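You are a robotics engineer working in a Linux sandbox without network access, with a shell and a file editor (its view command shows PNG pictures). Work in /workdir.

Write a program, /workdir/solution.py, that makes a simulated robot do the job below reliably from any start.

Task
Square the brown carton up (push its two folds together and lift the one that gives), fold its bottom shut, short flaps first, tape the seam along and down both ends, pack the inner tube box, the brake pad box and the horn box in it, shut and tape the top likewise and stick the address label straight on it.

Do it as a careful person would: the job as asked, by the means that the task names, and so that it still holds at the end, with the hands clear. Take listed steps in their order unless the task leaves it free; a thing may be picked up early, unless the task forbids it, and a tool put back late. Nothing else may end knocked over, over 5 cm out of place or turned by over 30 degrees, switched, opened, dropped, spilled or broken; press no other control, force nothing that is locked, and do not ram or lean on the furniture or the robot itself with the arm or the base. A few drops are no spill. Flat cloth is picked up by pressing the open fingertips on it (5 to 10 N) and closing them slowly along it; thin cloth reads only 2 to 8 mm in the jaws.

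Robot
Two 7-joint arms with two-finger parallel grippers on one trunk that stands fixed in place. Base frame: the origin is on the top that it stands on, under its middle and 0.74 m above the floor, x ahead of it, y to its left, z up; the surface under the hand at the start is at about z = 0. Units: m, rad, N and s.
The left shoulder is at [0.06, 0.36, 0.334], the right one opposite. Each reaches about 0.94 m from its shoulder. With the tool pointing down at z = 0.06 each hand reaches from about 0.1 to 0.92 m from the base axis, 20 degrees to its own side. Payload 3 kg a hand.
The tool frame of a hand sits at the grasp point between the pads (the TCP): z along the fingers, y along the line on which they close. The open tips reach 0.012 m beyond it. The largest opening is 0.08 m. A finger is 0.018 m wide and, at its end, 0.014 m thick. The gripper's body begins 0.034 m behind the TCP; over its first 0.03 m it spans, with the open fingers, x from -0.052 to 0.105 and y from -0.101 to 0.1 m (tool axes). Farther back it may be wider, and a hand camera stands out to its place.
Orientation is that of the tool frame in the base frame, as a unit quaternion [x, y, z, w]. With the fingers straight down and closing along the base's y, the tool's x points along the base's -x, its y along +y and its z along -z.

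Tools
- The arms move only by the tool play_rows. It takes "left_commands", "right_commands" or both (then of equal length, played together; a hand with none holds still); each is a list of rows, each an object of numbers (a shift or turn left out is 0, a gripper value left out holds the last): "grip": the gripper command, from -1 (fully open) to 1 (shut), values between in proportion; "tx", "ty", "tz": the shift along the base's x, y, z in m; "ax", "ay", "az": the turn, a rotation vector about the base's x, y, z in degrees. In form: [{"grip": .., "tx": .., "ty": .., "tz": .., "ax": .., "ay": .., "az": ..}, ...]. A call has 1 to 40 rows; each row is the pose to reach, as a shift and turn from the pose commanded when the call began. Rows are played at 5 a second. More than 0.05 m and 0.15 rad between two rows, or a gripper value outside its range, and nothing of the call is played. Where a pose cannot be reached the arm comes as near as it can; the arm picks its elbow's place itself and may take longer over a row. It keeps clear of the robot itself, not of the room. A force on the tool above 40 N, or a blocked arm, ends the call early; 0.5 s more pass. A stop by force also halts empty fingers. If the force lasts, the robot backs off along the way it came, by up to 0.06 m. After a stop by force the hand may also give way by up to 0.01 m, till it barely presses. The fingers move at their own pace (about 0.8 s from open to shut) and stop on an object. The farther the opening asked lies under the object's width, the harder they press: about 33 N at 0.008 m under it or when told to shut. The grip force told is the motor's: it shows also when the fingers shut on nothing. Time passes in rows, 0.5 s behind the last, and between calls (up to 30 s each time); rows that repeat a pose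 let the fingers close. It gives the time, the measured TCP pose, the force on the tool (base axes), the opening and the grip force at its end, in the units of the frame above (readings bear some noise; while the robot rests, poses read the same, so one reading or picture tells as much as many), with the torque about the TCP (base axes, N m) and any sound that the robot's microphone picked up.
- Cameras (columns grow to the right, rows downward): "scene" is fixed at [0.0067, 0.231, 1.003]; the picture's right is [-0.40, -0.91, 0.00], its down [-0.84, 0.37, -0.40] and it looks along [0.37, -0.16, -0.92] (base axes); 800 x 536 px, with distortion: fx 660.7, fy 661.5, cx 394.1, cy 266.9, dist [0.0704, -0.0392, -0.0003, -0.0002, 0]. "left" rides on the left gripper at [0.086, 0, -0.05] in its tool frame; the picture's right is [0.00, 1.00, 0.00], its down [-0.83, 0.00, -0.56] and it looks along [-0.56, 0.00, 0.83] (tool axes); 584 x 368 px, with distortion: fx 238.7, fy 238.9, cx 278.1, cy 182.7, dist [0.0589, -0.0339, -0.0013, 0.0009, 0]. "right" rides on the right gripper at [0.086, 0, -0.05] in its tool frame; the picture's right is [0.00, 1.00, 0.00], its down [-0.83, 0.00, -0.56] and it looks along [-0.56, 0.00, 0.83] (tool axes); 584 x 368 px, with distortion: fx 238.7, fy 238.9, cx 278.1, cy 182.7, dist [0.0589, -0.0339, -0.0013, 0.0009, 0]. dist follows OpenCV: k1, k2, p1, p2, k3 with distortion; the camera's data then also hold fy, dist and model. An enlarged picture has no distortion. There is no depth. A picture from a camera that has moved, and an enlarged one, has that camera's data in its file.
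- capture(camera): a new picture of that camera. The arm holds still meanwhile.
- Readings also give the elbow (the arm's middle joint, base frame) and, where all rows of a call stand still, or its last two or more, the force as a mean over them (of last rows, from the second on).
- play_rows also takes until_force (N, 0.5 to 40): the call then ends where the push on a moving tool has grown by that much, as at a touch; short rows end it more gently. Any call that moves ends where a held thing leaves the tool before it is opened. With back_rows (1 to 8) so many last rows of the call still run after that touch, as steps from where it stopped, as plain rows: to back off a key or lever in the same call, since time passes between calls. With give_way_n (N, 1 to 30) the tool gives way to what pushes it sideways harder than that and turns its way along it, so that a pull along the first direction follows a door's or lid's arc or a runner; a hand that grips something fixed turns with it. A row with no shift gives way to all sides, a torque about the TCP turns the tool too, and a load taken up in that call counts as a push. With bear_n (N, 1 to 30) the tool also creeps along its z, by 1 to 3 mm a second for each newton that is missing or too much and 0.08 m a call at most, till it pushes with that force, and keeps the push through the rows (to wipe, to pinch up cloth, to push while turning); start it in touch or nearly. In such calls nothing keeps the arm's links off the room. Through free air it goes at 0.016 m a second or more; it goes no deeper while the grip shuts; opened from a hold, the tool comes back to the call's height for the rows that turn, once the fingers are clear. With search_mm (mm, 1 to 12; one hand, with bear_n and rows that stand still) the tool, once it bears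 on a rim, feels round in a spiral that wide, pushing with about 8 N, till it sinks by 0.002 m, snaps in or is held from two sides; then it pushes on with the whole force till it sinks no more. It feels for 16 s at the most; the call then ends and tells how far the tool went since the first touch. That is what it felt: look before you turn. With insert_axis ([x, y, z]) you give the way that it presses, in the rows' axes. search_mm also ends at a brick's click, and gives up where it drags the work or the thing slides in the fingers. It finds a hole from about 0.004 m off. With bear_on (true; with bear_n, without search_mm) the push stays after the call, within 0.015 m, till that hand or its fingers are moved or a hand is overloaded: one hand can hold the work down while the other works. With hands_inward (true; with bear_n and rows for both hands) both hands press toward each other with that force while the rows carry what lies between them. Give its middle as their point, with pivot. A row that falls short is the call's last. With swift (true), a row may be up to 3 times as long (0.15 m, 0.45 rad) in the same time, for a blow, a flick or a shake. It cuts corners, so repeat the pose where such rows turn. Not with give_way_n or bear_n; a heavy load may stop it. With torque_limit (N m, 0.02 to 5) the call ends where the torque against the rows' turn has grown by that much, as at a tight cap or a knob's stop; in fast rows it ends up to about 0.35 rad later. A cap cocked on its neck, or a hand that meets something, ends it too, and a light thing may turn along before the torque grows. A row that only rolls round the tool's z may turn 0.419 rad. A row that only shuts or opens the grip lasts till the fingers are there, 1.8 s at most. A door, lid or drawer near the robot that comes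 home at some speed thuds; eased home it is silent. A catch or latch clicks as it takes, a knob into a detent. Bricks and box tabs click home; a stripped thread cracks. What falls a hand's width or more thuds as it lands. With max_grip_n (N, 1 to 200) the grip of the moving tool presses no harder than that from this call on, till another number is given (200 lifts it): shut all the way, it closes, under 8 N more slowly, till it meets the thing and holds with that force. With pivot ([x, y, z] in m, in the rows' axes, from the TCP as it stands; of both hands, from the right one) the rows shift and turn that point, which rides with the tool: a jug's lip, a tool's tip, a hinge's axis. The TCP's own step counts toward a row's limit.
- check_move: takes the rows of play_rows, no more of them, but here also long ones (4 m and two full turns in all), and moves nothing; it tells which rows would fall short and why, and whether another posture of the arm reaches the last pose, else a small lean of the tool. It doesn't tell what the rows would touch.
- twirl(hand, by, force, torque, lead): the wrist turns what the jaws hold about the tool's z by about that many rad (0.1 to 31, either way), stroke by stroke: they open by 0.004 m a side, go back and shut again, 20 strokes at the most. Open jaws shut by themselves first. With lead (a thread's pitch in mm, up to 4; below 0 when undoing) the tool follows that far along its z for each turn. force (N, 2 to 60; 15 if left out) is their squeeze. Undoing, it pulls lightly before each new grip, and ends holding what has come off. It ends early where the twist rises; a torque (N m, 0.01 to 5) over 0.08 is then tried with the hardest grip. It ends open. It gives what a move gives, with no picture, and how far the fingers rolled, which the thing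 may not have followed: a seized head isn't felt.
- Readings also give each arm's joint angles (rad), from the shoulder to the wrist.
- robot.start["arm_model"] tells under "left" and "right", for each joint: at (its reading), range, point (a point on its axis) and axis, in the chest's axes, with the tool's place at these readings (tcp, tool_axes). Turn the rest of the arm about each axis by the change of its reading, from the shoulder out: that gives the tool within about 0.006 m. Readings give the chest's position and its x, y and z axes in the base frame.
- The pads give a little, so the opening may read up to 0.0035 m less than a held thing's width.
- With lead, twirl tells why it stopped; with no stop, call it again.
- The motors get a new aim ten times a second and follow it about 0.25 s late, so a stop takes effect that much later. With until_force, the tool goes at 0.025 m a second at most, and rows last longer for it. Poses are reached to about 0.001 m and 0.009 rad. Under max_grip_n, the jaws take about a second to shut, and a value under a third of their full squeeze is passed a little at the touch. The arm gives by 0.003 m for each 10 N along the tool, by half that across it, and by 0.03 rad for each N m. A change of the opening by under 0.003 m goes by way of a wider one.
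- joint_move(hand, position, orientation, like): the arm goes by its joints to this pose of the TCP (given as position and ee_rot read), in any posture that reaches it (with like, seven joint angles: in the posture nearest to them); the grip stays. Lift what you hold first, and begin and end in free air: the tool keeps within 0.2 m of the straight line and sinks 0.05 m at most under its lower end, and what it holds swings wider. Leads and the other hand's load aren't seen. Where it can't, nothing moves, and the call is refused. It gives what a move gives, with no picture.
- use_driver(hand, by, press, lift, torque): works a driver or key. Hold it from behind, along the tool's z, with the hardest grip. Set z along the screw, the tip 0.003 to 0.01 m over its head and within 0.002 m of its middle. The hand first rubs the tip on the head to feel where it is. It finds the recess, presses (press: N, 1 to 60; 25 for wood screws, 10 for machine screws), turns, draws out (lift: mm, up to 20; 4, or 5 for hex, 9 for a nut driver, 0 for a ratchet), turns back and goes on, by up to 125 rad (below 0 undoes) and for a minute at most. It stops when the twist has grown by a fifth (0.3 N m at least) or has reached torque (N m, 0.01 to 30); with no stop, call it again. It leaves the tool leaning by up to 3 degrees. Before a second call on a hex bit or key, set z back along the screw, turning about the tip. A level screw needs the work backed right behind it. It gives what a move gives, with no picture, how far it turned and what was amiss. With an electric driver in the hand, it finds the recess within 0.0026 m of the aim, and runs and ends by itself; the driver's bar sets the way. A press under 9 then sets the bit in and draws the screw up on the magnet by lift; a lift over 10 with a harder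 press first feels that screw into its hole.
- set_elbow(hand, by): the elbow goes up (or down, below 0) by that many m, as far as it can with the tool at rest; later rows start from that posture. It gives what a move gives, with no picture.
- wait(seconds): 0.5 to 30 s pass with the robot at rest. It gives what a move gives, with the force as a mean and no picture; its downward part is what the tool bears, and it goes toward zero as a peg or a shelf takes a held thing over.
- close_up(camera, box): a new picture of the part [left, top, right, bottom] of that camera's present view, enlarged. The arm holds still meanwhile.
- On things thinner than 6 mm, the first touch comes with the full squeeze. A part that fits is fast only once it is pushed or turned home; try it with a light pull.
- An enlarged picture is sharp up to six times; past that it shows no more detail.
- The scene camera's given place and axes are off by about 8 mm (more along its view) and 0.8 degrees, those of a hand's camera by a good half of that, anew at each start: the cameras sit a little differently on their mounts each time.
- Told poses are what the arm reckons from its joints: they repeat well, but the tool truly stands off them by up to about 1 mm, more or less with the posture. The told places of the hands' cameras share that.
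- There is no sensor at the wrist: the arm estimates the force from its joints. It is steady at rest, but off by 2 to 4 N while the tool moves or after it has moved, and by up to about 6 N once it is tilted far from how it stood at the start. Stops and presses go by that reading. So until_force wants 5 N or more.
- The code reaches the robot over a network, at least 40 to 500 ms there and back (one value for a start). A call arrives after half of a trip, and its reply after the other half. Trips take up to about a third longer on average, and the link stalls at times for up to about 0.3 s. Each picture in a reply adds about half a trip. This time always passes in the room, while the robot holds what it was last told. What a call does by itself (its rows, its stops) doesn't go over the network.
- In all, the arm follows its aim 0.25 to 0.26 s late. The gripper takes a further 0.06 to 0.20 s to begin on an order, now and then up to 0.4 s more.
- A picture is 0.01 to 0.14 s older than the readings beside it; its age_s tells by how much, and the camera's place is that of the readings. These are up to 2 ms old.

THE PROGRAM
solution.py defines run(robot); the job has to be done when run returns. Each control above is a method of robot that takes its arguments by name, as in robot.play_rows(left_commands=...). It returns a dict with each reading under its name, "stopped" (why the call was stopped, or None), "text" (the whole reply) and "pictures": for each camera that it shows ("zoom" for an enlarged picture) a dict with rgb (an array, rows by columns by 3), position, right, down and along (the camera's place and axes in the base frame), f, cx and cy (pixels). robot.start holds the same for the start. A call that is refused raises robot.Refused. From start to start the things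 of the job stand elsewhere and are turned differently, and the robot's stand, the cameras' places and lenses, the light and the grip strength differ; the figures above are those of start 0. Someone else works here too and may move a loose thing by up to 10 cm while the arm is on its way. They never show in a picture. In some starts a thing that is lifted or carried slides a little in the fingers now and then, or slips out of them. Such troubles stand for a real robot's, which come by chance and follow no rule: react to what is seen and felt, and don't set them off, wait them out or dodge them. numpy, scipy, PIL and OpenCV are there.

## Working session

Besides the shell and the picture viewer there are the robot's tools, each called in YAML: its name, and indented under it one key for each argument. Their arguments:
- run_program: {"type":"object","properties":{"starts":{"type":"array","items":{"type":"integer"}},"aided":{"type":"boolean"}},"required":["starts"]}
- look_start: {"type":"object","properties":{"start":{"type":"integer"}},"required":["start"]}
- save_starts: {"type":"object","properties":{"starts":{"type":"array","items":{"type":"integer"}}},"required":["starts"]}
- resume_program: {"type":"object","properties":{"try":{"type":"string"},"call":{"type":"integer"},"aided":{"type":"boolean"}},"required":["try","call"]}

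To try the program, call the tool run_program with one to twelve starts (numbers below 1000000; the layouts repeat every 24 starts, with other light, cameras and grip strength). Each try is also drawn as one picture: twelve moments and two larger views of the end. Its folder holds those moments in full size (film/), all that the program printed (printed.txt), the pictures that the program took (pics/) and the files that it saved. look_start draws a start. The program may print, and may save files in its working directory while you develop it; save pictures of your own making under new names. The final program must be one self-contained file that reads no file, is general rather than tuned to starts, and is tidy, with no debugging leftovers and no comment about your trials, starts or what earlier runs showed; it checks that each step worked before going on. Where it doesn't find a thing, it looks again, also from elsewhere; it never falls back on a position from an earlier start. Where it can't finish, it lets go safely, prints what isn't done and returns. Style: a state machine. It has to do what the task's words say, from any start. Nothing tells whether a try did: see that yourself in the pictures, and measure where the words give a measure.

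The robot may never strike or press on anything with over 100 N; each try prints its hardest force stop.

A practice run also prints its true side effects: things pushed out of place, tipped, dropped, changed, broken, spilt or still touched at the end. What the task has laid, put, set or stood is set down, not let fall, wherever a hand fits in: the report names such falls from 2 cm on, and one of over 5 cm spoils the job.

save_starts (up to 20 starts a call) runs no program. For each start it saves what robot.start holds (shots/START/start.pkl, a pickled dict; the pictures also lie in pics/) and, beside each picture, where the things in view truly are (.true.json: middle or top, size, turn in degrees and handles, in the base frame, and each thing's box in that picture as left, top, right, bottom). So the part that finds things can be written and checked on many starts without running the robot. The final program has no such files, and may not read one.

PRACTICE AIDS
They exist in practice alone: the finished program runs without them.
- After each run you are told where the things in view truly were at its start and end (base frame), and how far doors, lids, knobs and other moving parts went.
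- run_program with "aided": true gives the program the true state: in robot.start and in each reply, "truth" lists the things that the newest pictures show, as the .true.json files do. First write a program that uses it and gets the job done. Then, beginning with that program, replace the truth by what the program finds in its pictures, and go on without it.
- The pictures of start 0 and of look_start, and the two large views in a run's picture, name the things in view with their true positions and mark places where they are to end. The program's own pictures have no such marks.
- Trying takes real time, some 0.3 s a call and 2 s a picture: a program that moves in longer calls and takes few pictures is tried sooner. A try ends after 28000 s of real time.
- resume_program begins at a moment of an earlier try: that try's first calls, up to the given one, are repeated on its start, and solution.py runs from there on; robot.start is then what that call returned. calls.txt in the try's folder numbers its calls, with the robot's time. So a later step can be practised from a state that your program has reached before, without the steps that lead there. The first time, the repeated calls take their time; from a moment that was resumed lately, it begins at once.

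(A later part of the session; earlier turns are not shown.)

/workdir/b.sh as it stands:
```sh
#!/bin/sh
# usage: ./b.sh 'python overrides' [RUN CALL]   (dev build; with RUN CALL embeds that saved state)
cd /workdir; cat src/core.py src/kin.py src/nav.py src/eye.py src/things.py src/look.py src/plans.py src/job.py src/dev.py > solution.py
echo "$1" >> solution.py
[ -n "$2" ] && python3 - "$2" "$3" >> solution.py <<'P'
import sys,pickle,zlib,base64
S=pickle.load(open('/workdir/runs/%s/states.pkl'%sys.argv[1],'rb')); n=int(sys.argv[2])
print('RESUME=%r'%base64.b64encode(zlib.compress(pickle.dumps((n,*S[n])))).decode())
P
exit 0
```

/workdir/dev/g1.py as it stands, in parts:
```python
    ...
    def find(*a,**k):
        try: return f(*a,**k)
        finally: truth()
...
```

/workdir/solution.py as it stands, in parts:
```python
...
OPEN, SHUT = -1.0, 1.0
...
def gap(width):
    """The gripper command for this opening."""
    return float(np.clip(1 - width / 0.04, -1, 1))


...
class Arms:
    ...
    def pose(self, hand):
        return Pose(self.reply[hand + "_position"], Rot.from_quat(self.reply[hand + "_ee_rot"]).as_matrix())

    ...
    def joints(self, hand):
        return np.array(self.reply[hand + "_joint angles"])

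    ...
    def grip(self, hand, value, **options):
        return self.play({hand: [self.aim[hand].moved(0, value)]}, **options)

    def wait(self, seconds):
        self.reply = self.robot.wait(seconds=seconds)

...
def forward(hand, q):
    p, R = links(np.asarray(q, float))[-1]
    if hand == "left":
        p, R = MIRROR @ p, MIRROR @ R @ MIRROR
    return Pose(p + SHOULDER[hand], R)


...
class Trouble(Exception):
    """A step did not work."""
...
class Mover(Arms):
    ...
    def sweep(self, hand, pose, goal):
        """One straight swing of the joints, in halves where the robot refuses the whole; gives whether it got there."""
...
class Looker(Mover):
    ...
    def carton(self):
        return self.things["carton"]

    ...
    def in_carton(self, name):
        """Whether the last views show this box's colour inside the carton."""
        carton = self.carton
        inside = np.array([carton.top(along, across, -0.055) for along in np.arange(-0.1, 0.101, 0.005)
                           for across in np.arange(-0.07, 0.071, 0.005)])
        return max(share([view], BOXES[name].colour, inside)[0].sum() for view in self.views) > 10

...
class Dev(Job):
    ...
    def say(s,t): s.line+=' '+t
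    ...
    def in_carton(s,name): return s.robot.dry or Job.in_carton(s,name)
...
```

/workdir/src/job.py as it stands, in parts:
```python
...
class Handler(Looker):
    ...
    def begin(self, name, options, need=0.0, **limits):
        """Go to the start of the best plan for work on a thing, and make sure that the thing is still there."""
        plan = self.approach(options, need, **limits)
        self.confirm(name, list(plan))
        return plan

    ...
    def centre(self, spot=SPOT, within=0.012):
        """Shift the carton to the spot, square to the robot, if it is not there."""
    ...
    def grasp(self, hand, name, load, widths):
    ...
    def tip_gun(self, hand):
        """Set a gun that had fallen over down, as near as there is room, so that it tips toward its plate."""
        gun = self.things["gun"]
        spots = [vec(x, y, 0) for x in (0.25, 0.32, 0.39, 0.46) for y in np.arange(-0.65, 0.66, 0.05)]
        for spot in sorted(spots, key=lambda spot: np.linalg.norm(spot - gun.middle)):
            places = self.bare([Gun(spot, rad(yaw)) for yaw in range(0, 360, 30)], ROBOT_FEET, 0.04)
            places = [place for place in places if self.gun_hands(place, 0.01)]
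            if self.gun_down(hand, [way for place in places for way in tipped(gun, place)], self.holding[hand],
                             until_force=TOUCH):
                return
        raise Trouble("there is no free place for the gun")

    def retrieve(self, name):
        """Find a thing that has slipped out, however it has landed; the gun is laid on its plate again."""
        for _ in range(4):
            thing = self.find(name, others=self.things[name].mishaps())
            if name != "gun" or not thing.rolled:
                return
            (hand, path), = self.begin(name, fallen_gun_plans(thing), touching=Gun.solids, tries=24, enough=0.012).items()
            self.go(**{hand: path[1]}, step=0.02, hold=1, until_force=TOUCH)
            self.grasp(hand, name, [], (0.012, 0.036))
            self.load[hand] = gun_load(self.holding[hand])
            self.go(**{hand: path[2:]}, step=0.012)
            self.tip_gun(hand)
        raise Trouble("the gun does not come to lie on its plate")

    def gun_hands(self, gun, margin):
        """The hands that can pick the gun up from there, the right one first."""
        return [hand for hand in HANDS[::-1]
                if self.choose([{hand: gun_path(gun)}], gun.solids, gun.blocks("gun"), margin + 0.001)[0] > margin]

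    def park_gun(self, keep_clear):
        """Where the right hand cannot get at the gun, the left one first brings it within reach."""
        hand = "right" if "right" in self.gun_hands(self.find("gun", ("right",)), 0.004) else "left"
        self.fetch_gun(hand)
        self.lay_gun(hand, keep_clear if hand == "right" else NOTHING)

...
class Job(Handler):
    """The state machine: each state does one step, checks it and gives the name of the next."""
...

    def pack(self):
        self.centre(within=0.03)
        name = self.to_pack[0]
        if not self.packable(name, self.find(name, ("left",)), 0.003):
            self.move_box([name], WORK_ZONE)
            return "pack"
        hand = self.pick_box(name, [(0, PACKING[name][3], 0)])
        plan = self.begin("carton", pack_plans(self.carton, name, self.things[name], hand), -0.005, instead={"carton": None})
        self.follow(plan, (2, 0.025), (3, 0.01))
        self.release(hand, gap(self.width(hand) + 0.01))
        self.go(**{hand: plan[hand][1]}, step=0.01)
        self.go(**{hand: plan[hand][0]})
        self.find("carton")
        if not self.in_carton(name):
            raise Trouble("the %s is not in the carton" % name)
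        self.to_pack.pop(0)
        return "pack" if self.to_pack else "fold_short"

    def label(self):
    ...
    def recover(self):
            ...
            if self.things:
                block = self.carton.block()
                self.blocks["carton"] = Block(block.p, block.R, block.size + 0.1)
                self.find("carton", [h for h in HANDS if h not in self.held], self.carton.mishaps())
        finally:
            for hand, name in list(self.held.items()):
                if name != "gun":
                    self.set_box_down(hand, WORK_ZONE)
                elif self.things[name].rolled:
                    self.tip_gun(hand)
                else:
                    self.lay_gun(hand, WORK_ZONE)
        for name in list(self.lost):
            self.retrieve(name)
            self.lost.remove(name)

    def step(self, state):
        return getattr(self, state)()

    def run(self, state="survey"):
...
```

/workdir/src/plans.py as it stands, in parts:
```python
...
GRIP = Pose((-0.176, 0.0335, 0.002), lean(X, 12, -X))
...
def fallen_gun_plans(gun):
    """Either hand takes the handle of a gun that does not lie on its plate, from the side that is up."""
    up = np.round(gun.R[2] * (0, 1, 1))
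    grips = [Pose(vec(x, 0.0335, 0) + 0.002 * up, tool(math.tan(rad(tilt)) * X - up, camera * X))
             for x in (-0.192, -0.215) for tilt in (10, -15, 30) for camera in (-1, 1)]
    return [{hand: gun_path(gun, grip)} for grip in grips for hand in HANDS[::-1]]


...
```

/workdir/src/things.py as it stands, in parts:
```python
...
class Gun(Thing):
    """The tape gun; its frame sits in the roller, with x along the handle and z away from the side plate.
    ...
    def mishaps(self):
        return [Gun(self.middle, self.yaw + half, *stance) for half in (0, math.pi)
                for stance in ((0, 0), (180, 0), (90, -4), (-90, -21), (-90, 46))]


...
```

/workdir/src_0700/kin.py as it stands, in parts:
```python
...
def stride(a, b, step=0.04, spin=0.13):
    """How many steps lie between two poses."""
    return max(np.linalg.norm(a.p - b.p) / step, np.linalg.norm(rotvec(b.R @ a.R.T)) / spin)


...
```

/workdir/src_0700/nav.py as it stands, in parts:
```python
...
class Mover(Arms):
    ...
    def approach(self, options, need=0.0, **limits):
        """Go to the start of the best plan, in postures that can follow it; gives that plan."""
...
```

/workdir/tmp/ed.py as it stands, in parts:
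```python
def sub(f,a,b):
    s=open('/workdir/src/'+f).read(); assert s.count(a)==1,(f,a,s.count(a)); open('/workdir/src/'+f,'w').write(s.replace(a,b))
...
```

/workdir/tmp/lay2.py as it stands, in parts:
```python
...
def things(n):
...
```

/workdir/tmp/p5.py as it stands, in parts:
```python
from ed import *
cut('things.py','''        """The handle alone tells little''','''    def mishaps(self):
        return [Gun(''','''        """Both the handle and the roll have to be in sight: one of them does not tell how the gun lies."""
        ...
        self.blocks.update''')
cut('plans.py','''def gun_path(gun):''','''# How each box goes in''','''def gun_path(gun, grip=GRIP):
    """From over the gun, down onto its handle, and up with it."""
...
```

View /workdir/tmp/m.png

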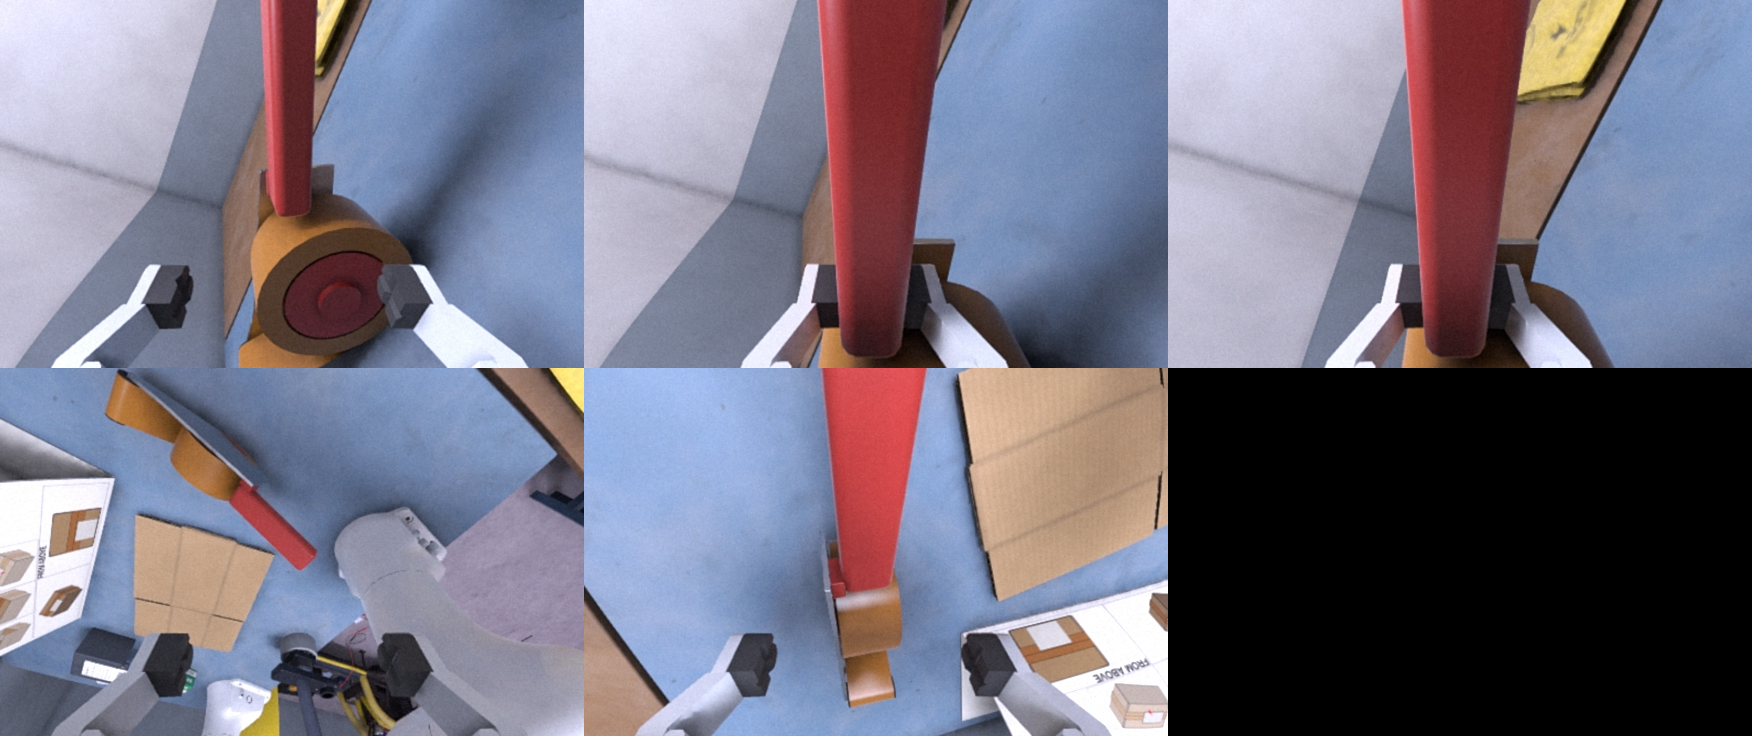

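```bash
cd /workdir; cat src/core.py; cat src/nav.py
```

```text
import collections
import contextlib
import copy
import itertools
import math

import cv2
import numpy as np
from scipy.ndimage import map_coordinates
from scipy.spatial.transform import Rotation as Rot

X, Y, Z = np.eye(3)
HANDS = ("left", "right")
OPEN, SHUT = -1.0, 1.0
rad = math.radians


def vec(*a):
    return np.array(a, float)


def unit(v):
    v = np.asarray(v, float)
    return v / np.linalg.norm(v)


def turn(axis, angle):
    return Rot.from_rotvec(unit(axis) * angle).as_matrix()


def rotvec(R):
    return Rot.from_matrix(R).as_rotvec()


def tool(z, x):
    """Tool axes with the fingers along z and the camera's side toward x."""
    z = unit(z)
    x = unit(np.asarray(x, float) - z * np.dot(x, z))
    return np.column_stack([x, np.cross(z, x), z])


def lean(side, tilt, x):
    """Axes of a tool that points down and leans by tilt degrees toward side."""
    return tool(-Z * math.cos(rad(tilt)) - side * math.sin(rad(tilt)), x)


def heading(degrees):
    return vec(math.cos(rad(degrees)), math.sin(rad(degrees)), 0)


def gap(width):
    """The gripper command for this opening."""
    return float(np.clip(1 - width / 0.04, -1, 1))


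class Pose:
    def __init__(self, p, R, grip=None):
        self.p, self.R, self.grip = np.array(p, float), np.array(R, float), grip

    def moved(self, d, grip=None):
        return Pose(self.p + d, self.R, grip)

    def on(self, p, R):
        """This pose, given in the frame (p, R), in the base frame."""
        return Pose(p + R @ self.p, R @ self.R, self.grip)

    def toward(self, other, t):
        R = Rot.from_rotvec(rotvec(other.R @ self.R.T) * t).as_matrix() @ self.R
        return Pose(self.p + (other.p - self.p) * t, R, other.grip)


CAM_AT = vec(0.086, 0, -0.05)
CAM_AXES = Rot.from_matrix(np.array([[0, 1, 0], [-0.827, 0, -0.5622], [-0.5622, 0, 0.827]]).T).as_matrix()


def view_pose(target, side, tilt, distance, high=0):
    """The tool pose from which the hand's camera sees target, high degrees above the picture's middle.

    The camera stands off the vertical through target by tilt degrees toward side.
    """
    along, right = lean(side, tilt + high, side)[:, 2], np.cross(side, Z)
    R = np.column_stack([right, np.cross(along, right), along]) @ CAM_AXES.T
    return Pose(target - distance * lean(side, tilt, side)[:, 2] - R @ CAM_AT, R)


class Arms:
    """Both arms, commanded by poses in the base frame."""

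    def __init__(self, robot):
        self.robot = robot
        self.reply = robot.start
        self.heard = ""
        self.aim = {h: self.pose(h) for h in HANDS}

    def pose(self, hand):
        return Pose(self.reply[hand + "_position"], Rot.from_quat(self.reply[hand + "_ee_rot"]).as_matrix())

    def force(self, hand):
        return np.array(self.reply[hand + "_wrist_force"])

    def width(self, hand):
        return self.reply[hand + "_width"]

    def joints(self, hand):
        return np.array(self.reply[hand + "_joint angles"])

    def sync(self, *hands):
        for h in hands or HANDS:
            self.aim[h] = self.pose(h)

    def rows(self, hand, poses):
        start, out = self.aim[hand], []
        for q in poses:
            row = dict(zip(("tx", "ty", "tz"), map(float, q.p - start.p)))
            row.update(zip(("ax", "ay", "az"), map(float, np.degrees(rotvec(q.R @ start.R.T)))))
            if q.grip is not None:
                row["grip"] = float(q.grip)
            out.append(row)
        return out

    def play(self, paths, **options):
        """Play one pose a row; gives why it stopped, or None."""
        count = len(next(iter(paths.values())))
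        for i in range(0, count, 40):
            args = {h + "_commands": self.rows(h, p[i:i + 40]) for h, p in paths.items()}
            self.reply = self.robot.play_rows(**args, **options)
            self.heard += str(self.reply.get("heard", ""))
            if self.reply["stopped"]:
                self.sync()
                return self.reply["stopped"]
            short = [key for key in self.reply if "out of reach" in key]
            if short:
                self.sync(*paths)
                return short[0]
            for h, p in paths.items():
                self.aim[h] = p[i:i + 40][-1]
        return None

    def move(self, step=0.04, spin=0.13, hold=0, left=None, right=None, **options):
        """Go through waypoints on straight lines, both hands in step."""
        ways = {h: w if isinstance(w, list) else [w] for h, w in (("left", left), ("right", right)) if w is not None}
        paths = dense({h: [self.aim[h]] + w for h, w in ways.items()}, step, spin)
        paths = {h: p[1:] + p[-1:] * hold for h, p in paths.items()}
        return self.play(paths, **options)

    def grip(self, hand, value, **options):
        return self.play({hand: [self.aim[hand].moved(0, value)]}, **options)

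    def wait(self, seconds):
        self.reply = self.robot.wait(seconds=seconds)

    def swing(self, hand, pose, like=None):
        args = dict(hand=hand, position=pose.p.tolist(), orientation=Rot.from_matrix(pose.R).as_quat().tolist())
        if like is not None:
            args["like"] = [float(a) for a in like]
        self.reply = self.robot.joint_move(**args)
        self.aim[hand] = self.pose(hand) if self.reply["stopped"] else Pose(pose.p, pose.R)
        return self.reply["stopped"]


class Trouble(Exception):
    """A step did not work."""


def other(hand):
    return HANDS[hand == "left"]


def swept(hand, track, load=()):
    centres, radii, _ = balls(hand, track, load)
    return centres.reshape(-1, 3), np.tile(radii, len(track))


def nearest(postures, chains):
    return np.linalg.norm(postures[:, None] - np.array([chain[-1] for chain in chains]), axis=-1).argmin(1)


def elbow_up(q):
    """Whether the elbow is as high as the robot wants it at the end of a swing: over the tool, where it can be."""
    chain = links(q)
    return chain[3][0][..., 2] > np.minimum(chain[-1][0][..., 2] + 0.03, 0.3)


class Mover(Arms):
    """Arms that know the room: they choose postures and swing between them without touching anything."""

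    def __init__(self, robot):
        super().__init__(robot)
        self.blocks = {}
        self.load = {h: [] for h in HANDS}
        self.busy = set()
        self.random = np.random.default_rng(0)

    def others(self, hand):
        h = other(hand)
        return balls(h, self.joints(h), self.load[h] + FINGER_BALLS)[:2]

    def free_room(self, hand, q):
        """The room (..., kinds) that postures leave in free air, fingers and load included.

        The last kind keeps the hand above the things, where its way's ends allow that.
        """
        load = self.load[hand] + FINGER_BALLS
        c, r, k = balls(hand, q, load)
        room = clearances(hand, q, self.blocks, self.others(hand), load, free=True)
        room["joints"], room["self"] = room["joints"] + 0.02, room["self"] + 0.01
        low = c[..., 2] - r
        return np.stack([*room.values(), low[..., k > 0].min(-1), 0.1 * low[..., k > 4].min(-1)], -1)

    def fit(self, hand, path, blocks, others, until, later):
        """Some unlike ways (steps, n, 7) for an arm to follow a tool path, and the room that each leaves."""
        q = postures(hand, path[0], 0.06)
        q = q[least(clearances(hand, q, blocks, others, self.load[hand])) > -0.02] if len(q) else q
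        if not len(q):
            return None, np.full(1, -1.0)
        track = follow(hand, q, path)
        room = clearances(hand, track, blocks, others, self.load[hand])
        if others is not None:
            room["other arm"][until:] = 1
        if later:
            room["later"] = np.tile(clearances(hand, track[-1], {}, later)["other arm"], (len(path), 1))
        strides = np.array([max(0.2, stride(a, b)) for a, b in zip(path[:1] + path, path)])
        room["pace"] = 0.08 * (0.75 - np.abs(np.diff(track, axis=0, prepend=track[:1])).max(-1) / strides[:, None])
        room = least(room).min(0)
        keep = []
        for i in np.argsort(-room):
            if len(keep) < 12 and all(np.abs(q[i] - q[k]).max() > 0.12 for k in keep):
                keep.append(i)
        return track[:, keep], room[keep]

    def choose(self, options, touching=(), instead=None, enough=0.025, tries=12, shared=None, later=None,
               idle=PARKED):
        """The best of several plans, each a tool path for one hand or both; earlier plans win a tie.

        Gives the room that it leaves, the plan and the postures along it. The fingers may touch the
        things named in touching, and instead replaces blocks (None: leaves one out). A busy arm stays
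        where it is, with shared for only so many waypoints; an idle one is taken to be in the posture idle.
        later gives, for a hand, the balls of the other arm's next work, which it has to end clear of.
        """
        blocks = {name: block for name, block in {**self.blocks, **(instead or {})}.items() if block is not None}
        ranked = [(min([3 * min(hand_room(w, blocks, touching).values()) for w in dense(plan).values()]
                       + [1.5 * hands_apart(plan)]), plan) for plan in options]
        ranked.sort(key=lambda entry: -min(entry[0], enough))
        best = (-1.0, None, None)
        for limit, plan in ranked[:tries]:
            if min(limit, enough) <= best[0]:
                break
            tracks, room, cost = {}, np.full((1, 1), limit), 0
            for hand, path in dense(plan).items():
                others = None if other(hand) in plan else self.others(hand) if other(hand) in self.busy \
                    else balls(other(hand), idle, FINGER_BALLS)[:2]
                until = len(dense({hand: plan[hand][:shared]})[hand])
                tracks[hand], margin = self.fit(hand, path, blocks, others, until, (later or {}).get(hand))
                shape = (-1, 1) if hand == "left" else (1, -1)
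                room = np.minimum(room, margin.reshape(shape))
                if room.max() <= best[0]:
                    break
                cost = cost + np.linalg.norm(tracks[hand][0] - self.joints(hand), axis=1).reshape(shape)
            else:
                if len(plan) > 1:
                    apart = arms_apart(tracks["left"][:, :, None], tracks["right"][:, None], self.load)
                    room = np.minimum(room, apart.min(0))
                pick = np.unravel_index((np.minimum(room, enough) + 0.2 * room - 0.0008 * cost).argmax(), room.shape)
                if room[pick] > best[0]:
                    best = (min(room[pick], enough), plan, {h: t[:, pick[HANDS.index(h)]] for h, t in tracks.items()})
        return best

    def line_free(self, hand, a, b, need):
        """Whether straight joint paths from a to b (both (..., 7)) leave the room needed."""
        t = np.linspace(0, 1, 25).reshape((-1,) + (1,) * max(np.ndim(a), np.ndim(b)))
        q = a + (b - a) * t
        tcp = links(q)[-1][0]
        stray = np.linalg.norm(tcp - tcp[0] - (tcp[-1] - tcp[0]) * t, axis=-1).max(0) > 0.19
        sinks = tcp[..., 2].min(0) < np.minimum(tcp[0, ..., 2], tcp[-1, ..., 2]) - 0.045
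        return ~stray & ~sinks & (self.free_room(hand, q) >= need).all((0, -1))

    def route(self, hand, goal, wish):
        """Postures to swing through, the goal last: two trees of straight legs grow till they meet."""
        start = self.joints(hand)
        need = np.minimum(wish, self.free_room(hand, np.array([start, goal])).min(0) - 0.003)
        if self.line_free(hand, start, goal, need):
            return [goal]
        trees = [[[start]], [[goal]]]
        for i in range(120):
            grown, facing = trees[i % 2], trees[1 - i % 2]
            need = np.minimum(need, max(0.013, wish + 0.005 - i / 3000))
            aims = start + (goal - start) * self.random.uniform(0, 1, (400, 1))
            aims = np.clip(aims + self.random.normal(0, 0.5 + min(i / 80, 0.8), (400, 7)), JOINT_LO + 0.1, JOINT_HI - 0.1)
            stems = [grown[k] for k in nearest(aims, grown)]
            roots = np.array([chain[-1] for chain in stems])
            tips = roots + (aims - roots) * self.random.uniform(0.1, 0.7, (400, 1))
            free = (self.free_room(hand, np.array([tips, (roots + tips) / 2])) > need + 0.003).all((0, -1))
            good = np.flatnonzero(free & elbow_up(tips))[:30]
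            good = good[self.line_free(hand, roots[good], tips[good], need)]
            new = [stems[k] + [tips[k]] for k in good]
            if not new:
                continue
            grown += new
            mates = [facing[k] for k in nearest(tips[good], facing)]
            met = self.line_free(hand, tips[good], np.array([chain[-1] for chain in mates]), need)
            found = [self.shorten(hand, (new[k] + mates[k][::-1])[::-1 if i % 2 else 1], need)
                     for k in np.flatnonzero(met)[:5]]
            if found:
                return min(found, key=lambda c: np.linalg.norm(np.diff(c, axis=0), axis=1).sum() + len(c))[1:]
        return None

    def shorten(self, hand, chain, need):
        out, i = [chain[0]], 0
        while i < len(chain) - 1:
            free = self.line_free(hand, chain[i], np.array(chain[i + 1:]), need)
            i += 1 + max(np.flatnonzero(free), default=0)
            out.append(chain[i])
        return out

    def stands(self, hand, q):
        """Whether the arm is in this posture; the robot may take another one for the same pose."""
        return np.linalg.norm(balls(hand, q)[0] - balls(hand, self.joints(hand))[0], axis=1).max() < 0.035

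    def sweep(self, hand, pose, goal):
        """One straight swing of the joints, in halves where the robot refuses the whole; gives whether it got there."""
        try:
            self.check(self.swing(hand, pose, goal))
            return self.stands(hand, goal)
        except self.robot.Refused:
            if np.abs(goal - self.joints(hand)).max() < 0.5:
                raise
            half = (goal + self.joints(hand)) / 2
            return self.sweep(hand, forward(hand, half), half) and self.sweep(hand, pose, goal)

    def travel(self, hand, pose, goal):
        """Swing through free air to a pose, in the posture goal."""
        if np.abs(goal - self.joints(hand)).max() < 0.25 and np.linalg.norm(pose.p - self.aim[hand].p) < 0.03:
            return self.go(**{hand: pose.moved(0)})
        for wish in (0.028, 0.04, 0.05, 0.025):
            chain = self.route(hand, goal, wish)
            try:
                if chain:
                    all(self.sweep(hand, pose if q is chain[-1] else forward(hand, q), q) for q in chain)
                    if stride(self.aim[hand], pose) < 0.01:
                        return
                    continue
            except self.robot.Refused:
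                self.sync(hand)
            if other(hand) not in self.busy and not self.parked(other(hand)):
                self.busy.add(hand)
                try:
                    self.park(other(hand))
                finally:
                    self.busy.discard(hand)
            else:
                self.move(**{hand: self.aim[hand].moved(0.03 * Z)})
        raise Trouble("the %s arm finds no way" % hand)

    def check(self, stop):
        if stop:
            raise Trouble(stop)

    def go(self, **how):
        """A move that has to reach its end."""
        self.check(self.move(**how))

    def parked(self, hand):
        return np.abs(self.joints(hand) - PARKED).max() < 0.2

    def park(self, hand):
        if not self.parked(hand):
            self.travel(hand, forward(hand, PARKED), PARKED)

    def enter(self, plan, tracks):
        """Bring the hands to the start of a plan, the one first that has more room there."""
        room = {h: ball_gap(*balls(h, t[::3], self.load[h])[:2], *self.others(h)) for h, t in tracks.items()}
        order = sorted(plan, key=lambda h: -room[h][0])
        first = order[0]
        if other(first) not in self.busy and (room[first][0] if len(plan) > 1 else room[first].min()) < 0.05:
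            self.park(other(first))
        self.travel(first, plan[first][0], tracks[first][0])
        if len(plan) > 1:
            self.busy.add(first)
            try:
                self.travel(order[1], plan[order[1]][0], tracks[order[1]][0])
            finally:
                self.busy.discard(first)
        if any(path[0].grip is not None for path in plan.values()):
            self.play({h: [self.aim[h].moved(0, path[0].grip)] for h, path in plan.items()})

    def playable(self, plan, count=None):
        """Whether the robot itself expects to get through a plan's first waypoints from where it stands."""
        count = count or max(map(len, plan.values()))
        rows = {h + "_commands": self.rows(h, (path + path[-1:] * count)[:count]) for h, path in plan.items()}
        return not any("fall short" in key for key in self.robot.check_move(**rows))

    def approach(self, options, need=0.0, **limits):
        """Go to the start of the best plan, in postures that can follow it; gives that plan."""
        for _ in range(4):
            room, plan, tracks = self.choose(options, **limits)
            if room < need:
                break
            self.enter(plan, tracks)
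            sure = room > 0.014 and all(self.stands(h, track[0]) for h, track in tracks.items())
            if sure or self.playable(plan, limits.get("shared")):
                return plan
            options = [option for option in options if option is not plan]
        raise Trouble("it is out of reach")
```

```bash
cd /workdir/tmp; cat > p1.py <<'P'
from ed import *
sub('things.py','(90, -4), (-90, -21), (-90, 46))]','(90, -4), (-90, -21), (-90, 26), (-90, 46))]')
sub('plans.py','for x in (-0.192, -0.215)','for x in (-0.202, -0.222)')
sub('plans.py','"""Either hand takes the handle of a gun that does not lie on its plate, from the side that is up."""','"""Either hand takes the handle of a gun that lies awkwardly, from the side that is up."""')
sub('job.py','''            places = [place for place in places if self.gun_hands(place, 0.01)]
''','''            places = [place for place in places
                      if all(self.gun_hands(Gun(spot, place.yaw + off), 0.008) for off in (-0.3, 0.3))]
''')
sub('job.py','''            if name != "gun" or not thing.rolled:
                return
            (hand, path), = self.begin(name, fallen_gun_plans(thing), touching=Gun.solids, tries=24, enough=0.012).items()
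''','''            if name != "gun" or not thing.rolled and self.gun_hands(thing, 0.004):
                return
            (hand, path), = self.approach(fallen_gun_plans(thing), touching=Gun.solids, tries=24, enough=0.012).items()
''')
sub('job.py','self.grasp(hand, name, [], (0.012, 0.036))','self.grasp(hand, name, [], (0.012, 0.052))')
sub('job.py','elif self.things[name].rolled:','elif stride(self.holding[hand], GRIP) > 0.5:')
sub('job.py','''        hand = "right" if "right" in self.gun_hands(self.find("gun", ("right",)), 0.004) else "left"
''','''        if not self.gun_hands(self.find("gun", ("right",)), -0.004):
            self.retrieve("gun")
        hand = "right" if "right" in self.gun_hands(self.things["gun"], 0.004) else "left"
''')
P
python3 p1.py; grep -n "def stride" -A4 ../src/kin.py; cat ed.py
```

```text
216:def stride(a, b, step=0.04, spin=0.13):
217-    """How many steps lie between two poses."""
218-    return max(np.linalg.norm(a.p - b.p) / step, np.linalg.norm(rotvec(b.R @ a.R.T)) / spin)
219-
220-
def sub(f,a,b):
    s=open('/workdir/src/'+f).read(); assert s.count(a)==1,(f,a,s.count(a)); open('/workdir/src/'+f,'w').write(s.replace(a,b))
def cut(f,a,b,new=''):
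    s=open('/workdir/src/'+f).read(); assert s.count(a)==1,(f,a,s.count(a)); i=s.index(a); j=s.index(b,i+len(a)); open('/workdir/src/'+f,'w').write(s[:i]+new+s[j:])
```

```bash
cd /workdir; cat tmp/s30.py; ./b.sh ''; python3 tmp/s30.py 2>&1 | tail -30
```

```text
import pickle,glob,numpy as np,os
np.set_printoptions(precision=0,suppress=True,linewidth=200)
tot=0
for d in sorted(glob.glob('/workdir/runs/0[56]*')):
    try: L=[e for e in pickle.load(open(d+'/log.pkl','rb')) if e[0]!='refused']
    except Exception: continue
    if len(L)<150: continue
    tot+=len(L); t0={}; w={}; T={}; last={}
    for i,(n,k,r) in enumerate(L):
        for t in r.get('truth',[]): T[t['name']]=t
        if 'left_width' not in r: continue
        for h in ('left','right'):
            ww=r[h+'_width']; held=ww>.012 and r[h+'_grip_force']>10
            if held and h not in t0: t0[h]=r['clock']; w[h]=ww
            if h in t0 and not held:
                if ww<.005:
                    nm={22:'red tape gun',51:'inner tube box',46:'brake pad box',45:'brake pad box',55:'horn box',54:'horn box'}.get(round(w[h]*1e3),'?')
                    after=[t for e in L[i+3:i+60] for t in e[2].get('truth',[]) if t['name']==nm][-1:]
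                    after=[t for e in L[i+3:i+60] for t in e[2].get('truth',[]) if t['name']==nm][:1]
                    print(os.path.basename(d),i,n[:5],h[0],nm[:9],'%.0f-%.0fs'%(last[h]-t0[h],r['clock']-t0[h]),np.array(r[h+'_position'])*100,[(np.array(t['centre'])*1e3,t.get('yaw'),t.get('tilt')) for t in after])
                del t0[h]
            last[h]=r['clock']
print(tot/950)
057_start12 258 joint r red tape  5-8s [ 45. -43.  23.] [(array([ 468., -439.,   29.]), -52.0, 0)]
058_start12 402 play_ l inner tub 0-2s [52. 42. 15.] [(array([517., 419.,  25.]), 90.0, 0)]
060_start1 548 play_ l horn box 0-2s [37. 39. 13.] [(array([364., 389.,  23.]), -121.0, 0)]
060_start12 47 play_ l brake pad 0-2s [25. 38. 11.] [(array([228., 378.,  15.]), -122.0, 0)]
060_start2 605 play_ r red tape  3-4s [ 37. -35.  13.] [(array([ 384., -362.,   29.]), 3.0, 0)]
061_start17 593 joint r red tape  10-12s [28. 20. 35.] [(array([226., 404.,  49.]), -89.0, 90)]
061_start7 126 joint l inner tub 2-8s [42. 47. 15.] [(array([418., 473.,  25.]), 92.0, 0)]
061_start7 171 play_ r red tape  4-6s [ 32. -42.  17.] [(array([ 333., -431.,   29.]), 7.0, 0)]
061_start7 214 joint l horn box 2-5s [52. 38. 14.] [(array([455., 341.,  23.]), 96.0, 0)]
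061_start8 721 joint r red tape  70-71s [ 35. -33.  37.] [(array([ 259., -244.,   29.]), -17.0, 0)]
061_start9 419 joint r inner tub 2-4s [ 60. -53.  31.] [(array([ 646., -478.,   25.]), 134.0, 0)]
061_start9 627 play_ r red tape  1-2s [ 34. -40.   6.] [(array([ 386., -384.,   29.]), -1.0, 0)]
065_start15 266 play_ r red tape  52-56s [ 28. -27.  30.] [(array([ 268., -208.,   85.]), -82.0, 90)]
065_start19 460 play_ l brake pad 0-3s [31. 53. 13.] [(array([316., 532.,  15.]), 7.0, 0)]
066_start12 54 joint r red tape  15-18s [ 40. -38.  29.] [(array([ 450., -534.,   29.]), -2.0, 0)]
33.230526315789476
```

```bash
cd /workdir/tmp; cat > p2.py <<'P'
from ed import *
sub('job.py','''        for name in list(self.lost):
            self.retrieve(name)
            self.lost.remove(name)
''','''        for name in list(self.lost):
            if name in self.to_pack and self.carton.end and self.in_carton(name):
                self.to_pack.remove(name)
            else:
                self.retrieve(name)
            self.lost.remove(name)
''')
sub('job.py','''    def pack(self):
        self.centre(within=0.03)
''','''    def pack(self):
        if not self.to_pack:
            return "fold_short"
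        self.centre(within=0.03)
''')
sub('job.py','''        self.to_pack.pop(0)
        return "pack" if self.to_pack else "fold_short"
''','''        self.to_pack.remove(name)
        return "pack"
''')
P
python3 p2.py; cd ..; cat > dev/g2.py <<'P'

_rng=None; _dropped=set()
def _sweep(self,hand,pose,goal):
    global _rng
    if self.held.get(hand)=='gun' and self.state=='tape' and self.carton.end not in _dropped and not self.lost and not getattr(self,'recovering',0):
        _rng=_rng or np.random.default_rng(int(abs(self.things['leaflet'].p[1])*1e5))
        back='left' not in self.busy
        if _rng.uniform()<(.8 if back else .25):
            _dropped.add(self.carton.end)
            half=self.joints(hand)+(goal-self.joints(hand))*_rng.uniform(.15,.9)
            try: Job.sweep(self,hand,forward(hand,half),half)
            except self.robot.Refused: pass
            self.grip(hand,gap(.034)); self.wait(.5); self.grip(hand,SHUT)
            self.say('DROP %s at%s'%('back' if back else 'out',self.pose(hand).p*100))
            raise Trouble('the held thing left the tool')
    return Job.sweep(self,hand,pose,goal)
Dev.sweep=_sweep
_rec=Dev.recover
def _recover(self):
    self.recovering=1
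    try: _rec(self)
    finally: self.recovering=0
Dev.recover=_recover
_find=Dev.find
def _f(self,name,*a,**k):
    try: return _find(self,name,*a,**k)
    finally:
        if name=='gun' and getattr(self,'recovering',0):
            q=self.robot.T['red tape gun']; g=self.things['gun']; self.say('true%s y%s t%s est r%d/%.0f'%(np.array(q['centre'])*1e3,q['yaw'],q['tilt'],g.rolled,g.raised))
Dev.find=_f
P
./b.sh 'QUIET=True'; cat dev/g2.py >> solution.py; python3 -c "import solution"
```

```text
(no output)
```

run_program:
  starts: [0,1,2,4,7,8,9,10,11,12,13,14]
  aided: true

```text
start 0: the program ran to its end; ended at 2172 s after 1070 calls; force stops 2, the hardest at 43 N; side effects: none; picture: runs/067_start0/film.png
truly, at the start (base frame, m): brown carton middle [0.3, 0.043, 0.002], turned -80.0 degrees; inner tube box middle [0.253, 0.3, 0.025], turned 164.0 degrees; brown carton inside top [0.256, 0.035, 0.084], turned -80.0 degrees; brake pad box middle [0.31, 0.409, 0.015], turned 62.0 degrees; horn box middle [0.419, 0.382, 0.023], turned -165.0 degrees; address label middle [0.425, 0.265, 0.075], turned -91.0 degrees; carton leaflet middle [0.626, -0.042, 0.133], turned -92.0 degrees; brown carton back top flap middle [0.418, -0.098, 0.011], turned to 0.0 degrees (shut 90.0, open 0.0); brown carton front top flap middle [0.39, 0.059, 0.002], turned to 0.0 degrees (shut 90.0, open 0.0); brown carton left top flap middle [0.38, 0.093, 0.008], turned to 0.0 degrees (shut 90.0, open 0.0); label feeder middle [0.451, 0.265, 0.038], turned -91.0 degrees; brown carton back wall middle [0.329, -0.114, 0.011], turned to 178.0 degrees (shut 90.0, open 0.0); brown carton left wall middle [0.294, 0.078, 0.008], turned to 2.0 degrees (shut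 90.0, open 0.0)
truly, at the end (base frame, m): brown carton middle [0.355, 0.002, 0.052], turned -90.0 degrees; address label middle [0.314, 0.004, 0.105], turned 0.0 degrees
truly, parts that move: brown carton back top flap turns from 90 (shut) to 0 (open) degrees: 0 at the start, -103.4 to 90.3 on the way, 90.2 at the end; brown carton front top flap turns from 90 (shut) to 0 (open) degrees: 0 at the start, -103.1 to 90.3 on the way, 90.2 at the end; brown carton left top flap turns from 90 (shut) to 0 (open) degrees: 0 at the start, -115.7 to 113.1 on the way, 89.9 at the end; brown carton back wall turns from 90 (shut) to 0 (open) degrees: 178 at the start, 46.2 to 178 on the way, 92.4 at the end; brown carton left wall turns from 90 (shut) to 0 (open) degrees: 2 at the start, 2 to 133.8 on the way, 87.6 at the end; brown carton right wall turns from 90 (shut) to 0 (open) degrees: 2 at the start, 2 to 87.9 on the way, 87.6 at the end; brown carton right top flap turns from 90 (shut) to 0 (open) degrees: -0 at the start, -118.7 to 115.8 on the way, 89.9 at the end; brown carton back bottom flap turns from 90 (shut) to 0 (open) degrees: 0 at the start, -103.5 to 90.3 on the way, 90 at the end
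tape: the held thing left the tool
fold_long: stopped (right hand): the force on the tool passed its limit at 40 N 
tape: the held thing left the tool
END finish 1069 2171.6

start 1: the program ran to its end; ended at 1165 s after 484 calls; force stops 0; side effects: none; picture: runs/067_start1/film.png
truly, at the start (base frame, m): brown carton middle [0.321, 0.049, 0.002], turned -82.0 degrees; inner tube box middle [0.195, 0.264, 0.025], turned 113.0 degrees; brown carton inside top [0.277, 0.042, 0.084], turned -82.0 degrees; brake pad box middle [0.259, 0.423, 0.015], turned -81.0 degrees; horn box middle [0.365, 0.388, 0.023], turned -123.0 degrees; address label middle [0.511, 0.208, 0.075], turned -72.0 degrees; carton leaflet middle [0.601, -0.149, 0.133], turned -87.0 degrees; red tape gun middle [0.312, -0.344, 0.029], turned -20.0 degrees; brown carton right top flap middle [0.436, -0.132, 0.005], turned to -0.0 degrees (shut 90.0, open 0.0); brown carton back top flap middle [0.434, -0.096, 0.011], turned to 0.0 degrees (shut 90.0, open 0.0); brown carton right wall middle [0.349, -0.144, 0.005], turned to 2.0 degrees (shut 90.0, open 0.0); label feeder middle [0.535, 0.216, 0.038], turned -72.0 degrees; brown carton back wall middle [0.344, -0.109, 0.011], turned to 178.0 degrees (shut 90.0, open 0.0); brown carton right bottom flap middle [0.262, -0.157, 0.005], turned to -0.0 degrees (shut 90.0, open 0.0)
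truly, at the end (base frame, m): brown carton middle [0.193, 0.009, 0.132], turned -90.0 degrees; inner tube box middle [0.495, 0.399, 0.025], turned 90.0 degrees; brown carton inside top [0.274, 0.008, 0.176], turned -90.0 degrees; brake pad box middle [0.269, 0.501, 0.015], turned 180.0 degrees; horn box middle [0.365, 0.388, 0.023], turned -123.0 degrees; address label middle [0.511, 0.208, 0.075], turned -72.0 degrees; brown carton back bottom flap middle [0.326, 0.004, 0.209], turned to 48.1 degrees (shut 90.0, open 0.0); brown carton back wall middle [0.356, 0.004, 0.132], turned to 91.7 degrees (shut 90.0, open 0.0); brown carton left bottom flap middle [0.274, 0.082, 0.179], turned to 88.4 degrees (shut 90.0, open 0.0); brown carton left wall middle [0.275, 0.123, 0.132], turned to 88.3 degrees (shut 90.0, open 0.0); red tape gun middle [0.415, 0.08, 0.027], turned -80.0 degrees; label feeder middle [0.535, 0.216, 0.038], turned -72.0 degrees; brown carton back top flap middle [0.355, 0.004, 0.04], turned to 1.7 degrees (shut 90.0, open 0.0); brown carton front bottom flap middle [0.223, 0.009, 0.209], turned to 48.2 degrees (shut 90.0, open 0.0); brown carton left top flap middle [0.275, 0.123, 0.044], turned to 0.0 degrees (shut 90.0, open 0.0); carton leaflet middle [0.622, -0.149, 0.133], turned -91.0 degrees
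truly, parts that move: brown carton right top flap turns from 90 (shut) to 0 (open) degrees: -0 at the start, -0 to -0 on the way, -0 at the end; brown carton back top flap turns from 90 (shut) to 0 (open) degrees: 0 at the start, 0 to 2.3 on the way, 1.7 at the end; brown carton right wall turns from 90 (shut) to 0 (open) degrees: 2 at the start, 2 to 134.1 on the way, 88.3 at the end; brown carton back wall turns from 90 (shut) to 0 (open) degrees: 178 at the start, 45.9 to 178 on the way, 91.7 at the end; brown carton right bottom flap turns from 90 (shut) to 0 (open) degrees: -0 at the start, -0 to 124.2 on the way, 88.4 at the end; brown carton back bottom flap turns from 90 (shut) to 0 (open) degrees: 0 at the start, -103.5 to 90.3 on the way, 48.1 at the end; brown carton front top flap turns from 90 (shut) to 0 (open) degrees: 0 at the start, 0 to 1.7 on the way, 0.1 at the end; brown carton left top flap turns from 90 (shut) to 0 (open) degrees: 0 at the start, 0 to 0 on the way, 0 at the end
tape: the held thing left the tool
fold_long: it is out of reach
fold_long: it is out of reach
fold_long: it is out of reach
fold_long: it is out of reach
fold_long: it is out of reach
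Not done: the step fold_long and those after it.
END tape 483 1163.9

start 2: the program ran to its end; ended at 2403 s after 1205 calls; force stops 0; side effects: pc gun on the floor; picture: runs/067_start2/film.png
truly, at the start (base frame, m): brown carton middle [0.301, 0.02, 0.002], turned -88.0 degrees; inner tube box middle [0.181, 0.215, 0.025], turned -145.0 degrees; brown carton inside top [0.257, 0.019, 0.084], turned -88.0 degrees; brake pad box middle [0.281, 0.458, 0.015], turned -141.0 degrees; horn box middle [0.319, 0.302, 0.023], turned -7.0 degrees; address label middle [0.489, 0.215, 0.075], turned -77.0 degrees; carton leaflet middle [0.636, -0.092, 0.133], turned -91.0 degrees; label feeder middle [0.514, 0.22, 0.038], turned -77.0 degrees; brown carton front top flap middle [0.392, 0.023, 0.002], turned to 0.0 degrees (shut 90.0, open 0.0); brown carton left top flap middle [0.388, 0.058, 0.008], turned to 0.0 degrees (shut 90.0, open 0.0); brown carton back top flap middle [0.397, -0.137, 0.011], turned to 0.0 degrees (shut 90.0, open 0.0)
truly, at the end (base frame, m): brown carton middle [0.345, 0.003, 0.052], turned -89.0 degrees; horn box middle [0.259, -0.063, 0.03], turned 0.0 degrees; address label middle [0.489, 0.215, 0.075], turned -77.0 degrees; brown carton front top flap middle [0.314, 0.003, 0.13], turned to 48.1 degrees (shut 90.0, open 0.0); brown carton left top flap middle [0.262, 0.076, 0.101], turned to 88.0 degrees (shut 90.0, open 0.0); brown carton back top flap middle [0.211, -0.003, 0.131], turned to 47.4 degrees (shut 90.0, open 0.0); brown carton left wall middle [0.261, 0.117, 0.052], turned to 88.7 degrees (shut 90.0, open 0.0); brown carton right top flap middle [0.264, -0.076, 0.101], turned to 88.0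 degrees (shut 90.0, open 0.0); brown carton back wall middle [0.181, -0.003, 0.052], turned to 91.3 degrees (shut 90.0, open 0.0); label feeder middle [0.514, 0.22, 0.038], turned -77.0 degrees; brown carton right wall middle [0.265, -0.117, 0.052], turned to 88.7 degrees (shut 90.0, open 0.0); brown carton back bottom flap middle [0.222, -0.003, 0.002], turned to 90.0 degrees (shut 90.0, open 0.0); brown carton right bottom flap middle [0.264, -0.076, 0.005], turned to 89.7 degrees (shut 90.0, open 0.0); carton leaflet middle [0.65, -0.09, 0.133], turned -90.0 degrees
truly, parts that move: brown carton front top flap turns from 90 (shut) to 0 (open) degrees: 0 at the start, -103 to 90.3 on the way, 48.1 at the end; brown carton left top flap turns from 90 (shut) to 0 (open) degrees: 0 at the start, -114.8 to 114.4 on the way, 88 at the end; brown carton back top flap turns from 90 (shut) to 0 (open) degrees: 0 at the start, -104.6 to 90.3 on the way, 47.4 at the end; brown carton right wall turns from 90 (shut) to 0 (open) degrees: 2 at the start, 2 to 134.1 on the way, 88.7 at the end; brown carton back wall turns from 90 (shut) to 0 (open) degrees: 178 at the start, 45.9 to 178 on the way, 91.3 at the end; brown carton right bottom flap turns from 90 (shut) to 0 (open) degrees: -0 at the start, -0 to 122.5 on the way, 89.7 at the end; brown carton back bottom flap turns from 90 (shut) to 0 (open) degrees: 0 at the start, -102.4 to 90.3 on the way, 90 at the end; brown carton left wall turns from 90 (shut) to 0 (open) degrees: 2 at the start, 2 to 134.1 on the way, 88.7 at the end
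tape: the held thing left the tool
fold_long: stopped in row 13 (right hand): the held thing left the tool; the com
fold_long: stopped in row 3 (right hand): the held thing left the tool; the comm
tape: the held thing left the tool
fold_long: the gun is not to be seen
fold_long: the gun is not to be seen
fold_long: the gun is not to be seen
fold_long: the gun is not to be seen
fold_long: the gun is not to be seen
Not done: the step fold_long and those after it.
END tape 1204 2403.3

start 4: the program ran to its end; ended at 1719 s after 809 calls; force stops 0; side effects: none; picture: runs/067_start4/film.png
truly, at the start (base frame, m): inner tube box middle [0.199, 0.152, 0.025], turned 132.0 degrees; brown carton inside top [0.258, -0.122, 0.084], turned -96.0 degrees; brake pad box middle [0.33, 0.363, 0.015], turned 130.0 degrees; horn box middle [0.336, 0.226, 0.023], turned 101.0 degrees; address label middle [0.454, 0.222, 0.075], turned -63.0 degrees; carton leaflet middle [0.637, -0.193, 0.133], turned -91.0 degrees; label feeder middle [0.477, 0.234, 0.038], turned -63.0 degrees; brown carton left top flap middle [0.393, -0.102, 0.008], turned to 0.0 degrees (shut 90.0, open 0.0); brown carton front top flap middle [0.393, -0.137, 0.002], turned to 0.0 degrees (shut 90.0, open 0.0); brown carton back top flap middle [0.375, -0.296, 0.011], turned to 0.0 degrees (shut 90.0, open 0.0); brown carton left wall middle [0.306, -0.092, 0.008], turned to 2.0 degrees (shut 90.0, open 0.0); brown carton right top flap middle [0.367, -0.331, 0.005], turned to -0.0 degrees (shut 90.0, open 0.0); brown carton back wall middle [0.284, -0.286, 0.011], turned to 178.0 degrees (shut 90.0, open 0.0); brown carton right wall middle [0.28, -0.321, 0.005], turned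 to 2.0 degrees (shut 90.0, open 0.0); brown carton left bottom flap middle [0.219, -0.082, 0.008], turned to 0.0 degrees (shut 90.0, open 0.0); brown carton front bottom flap middle [0.211, -0.117, 0.002], turned to 0.0 degrees (shut 90.0, open 0.0)
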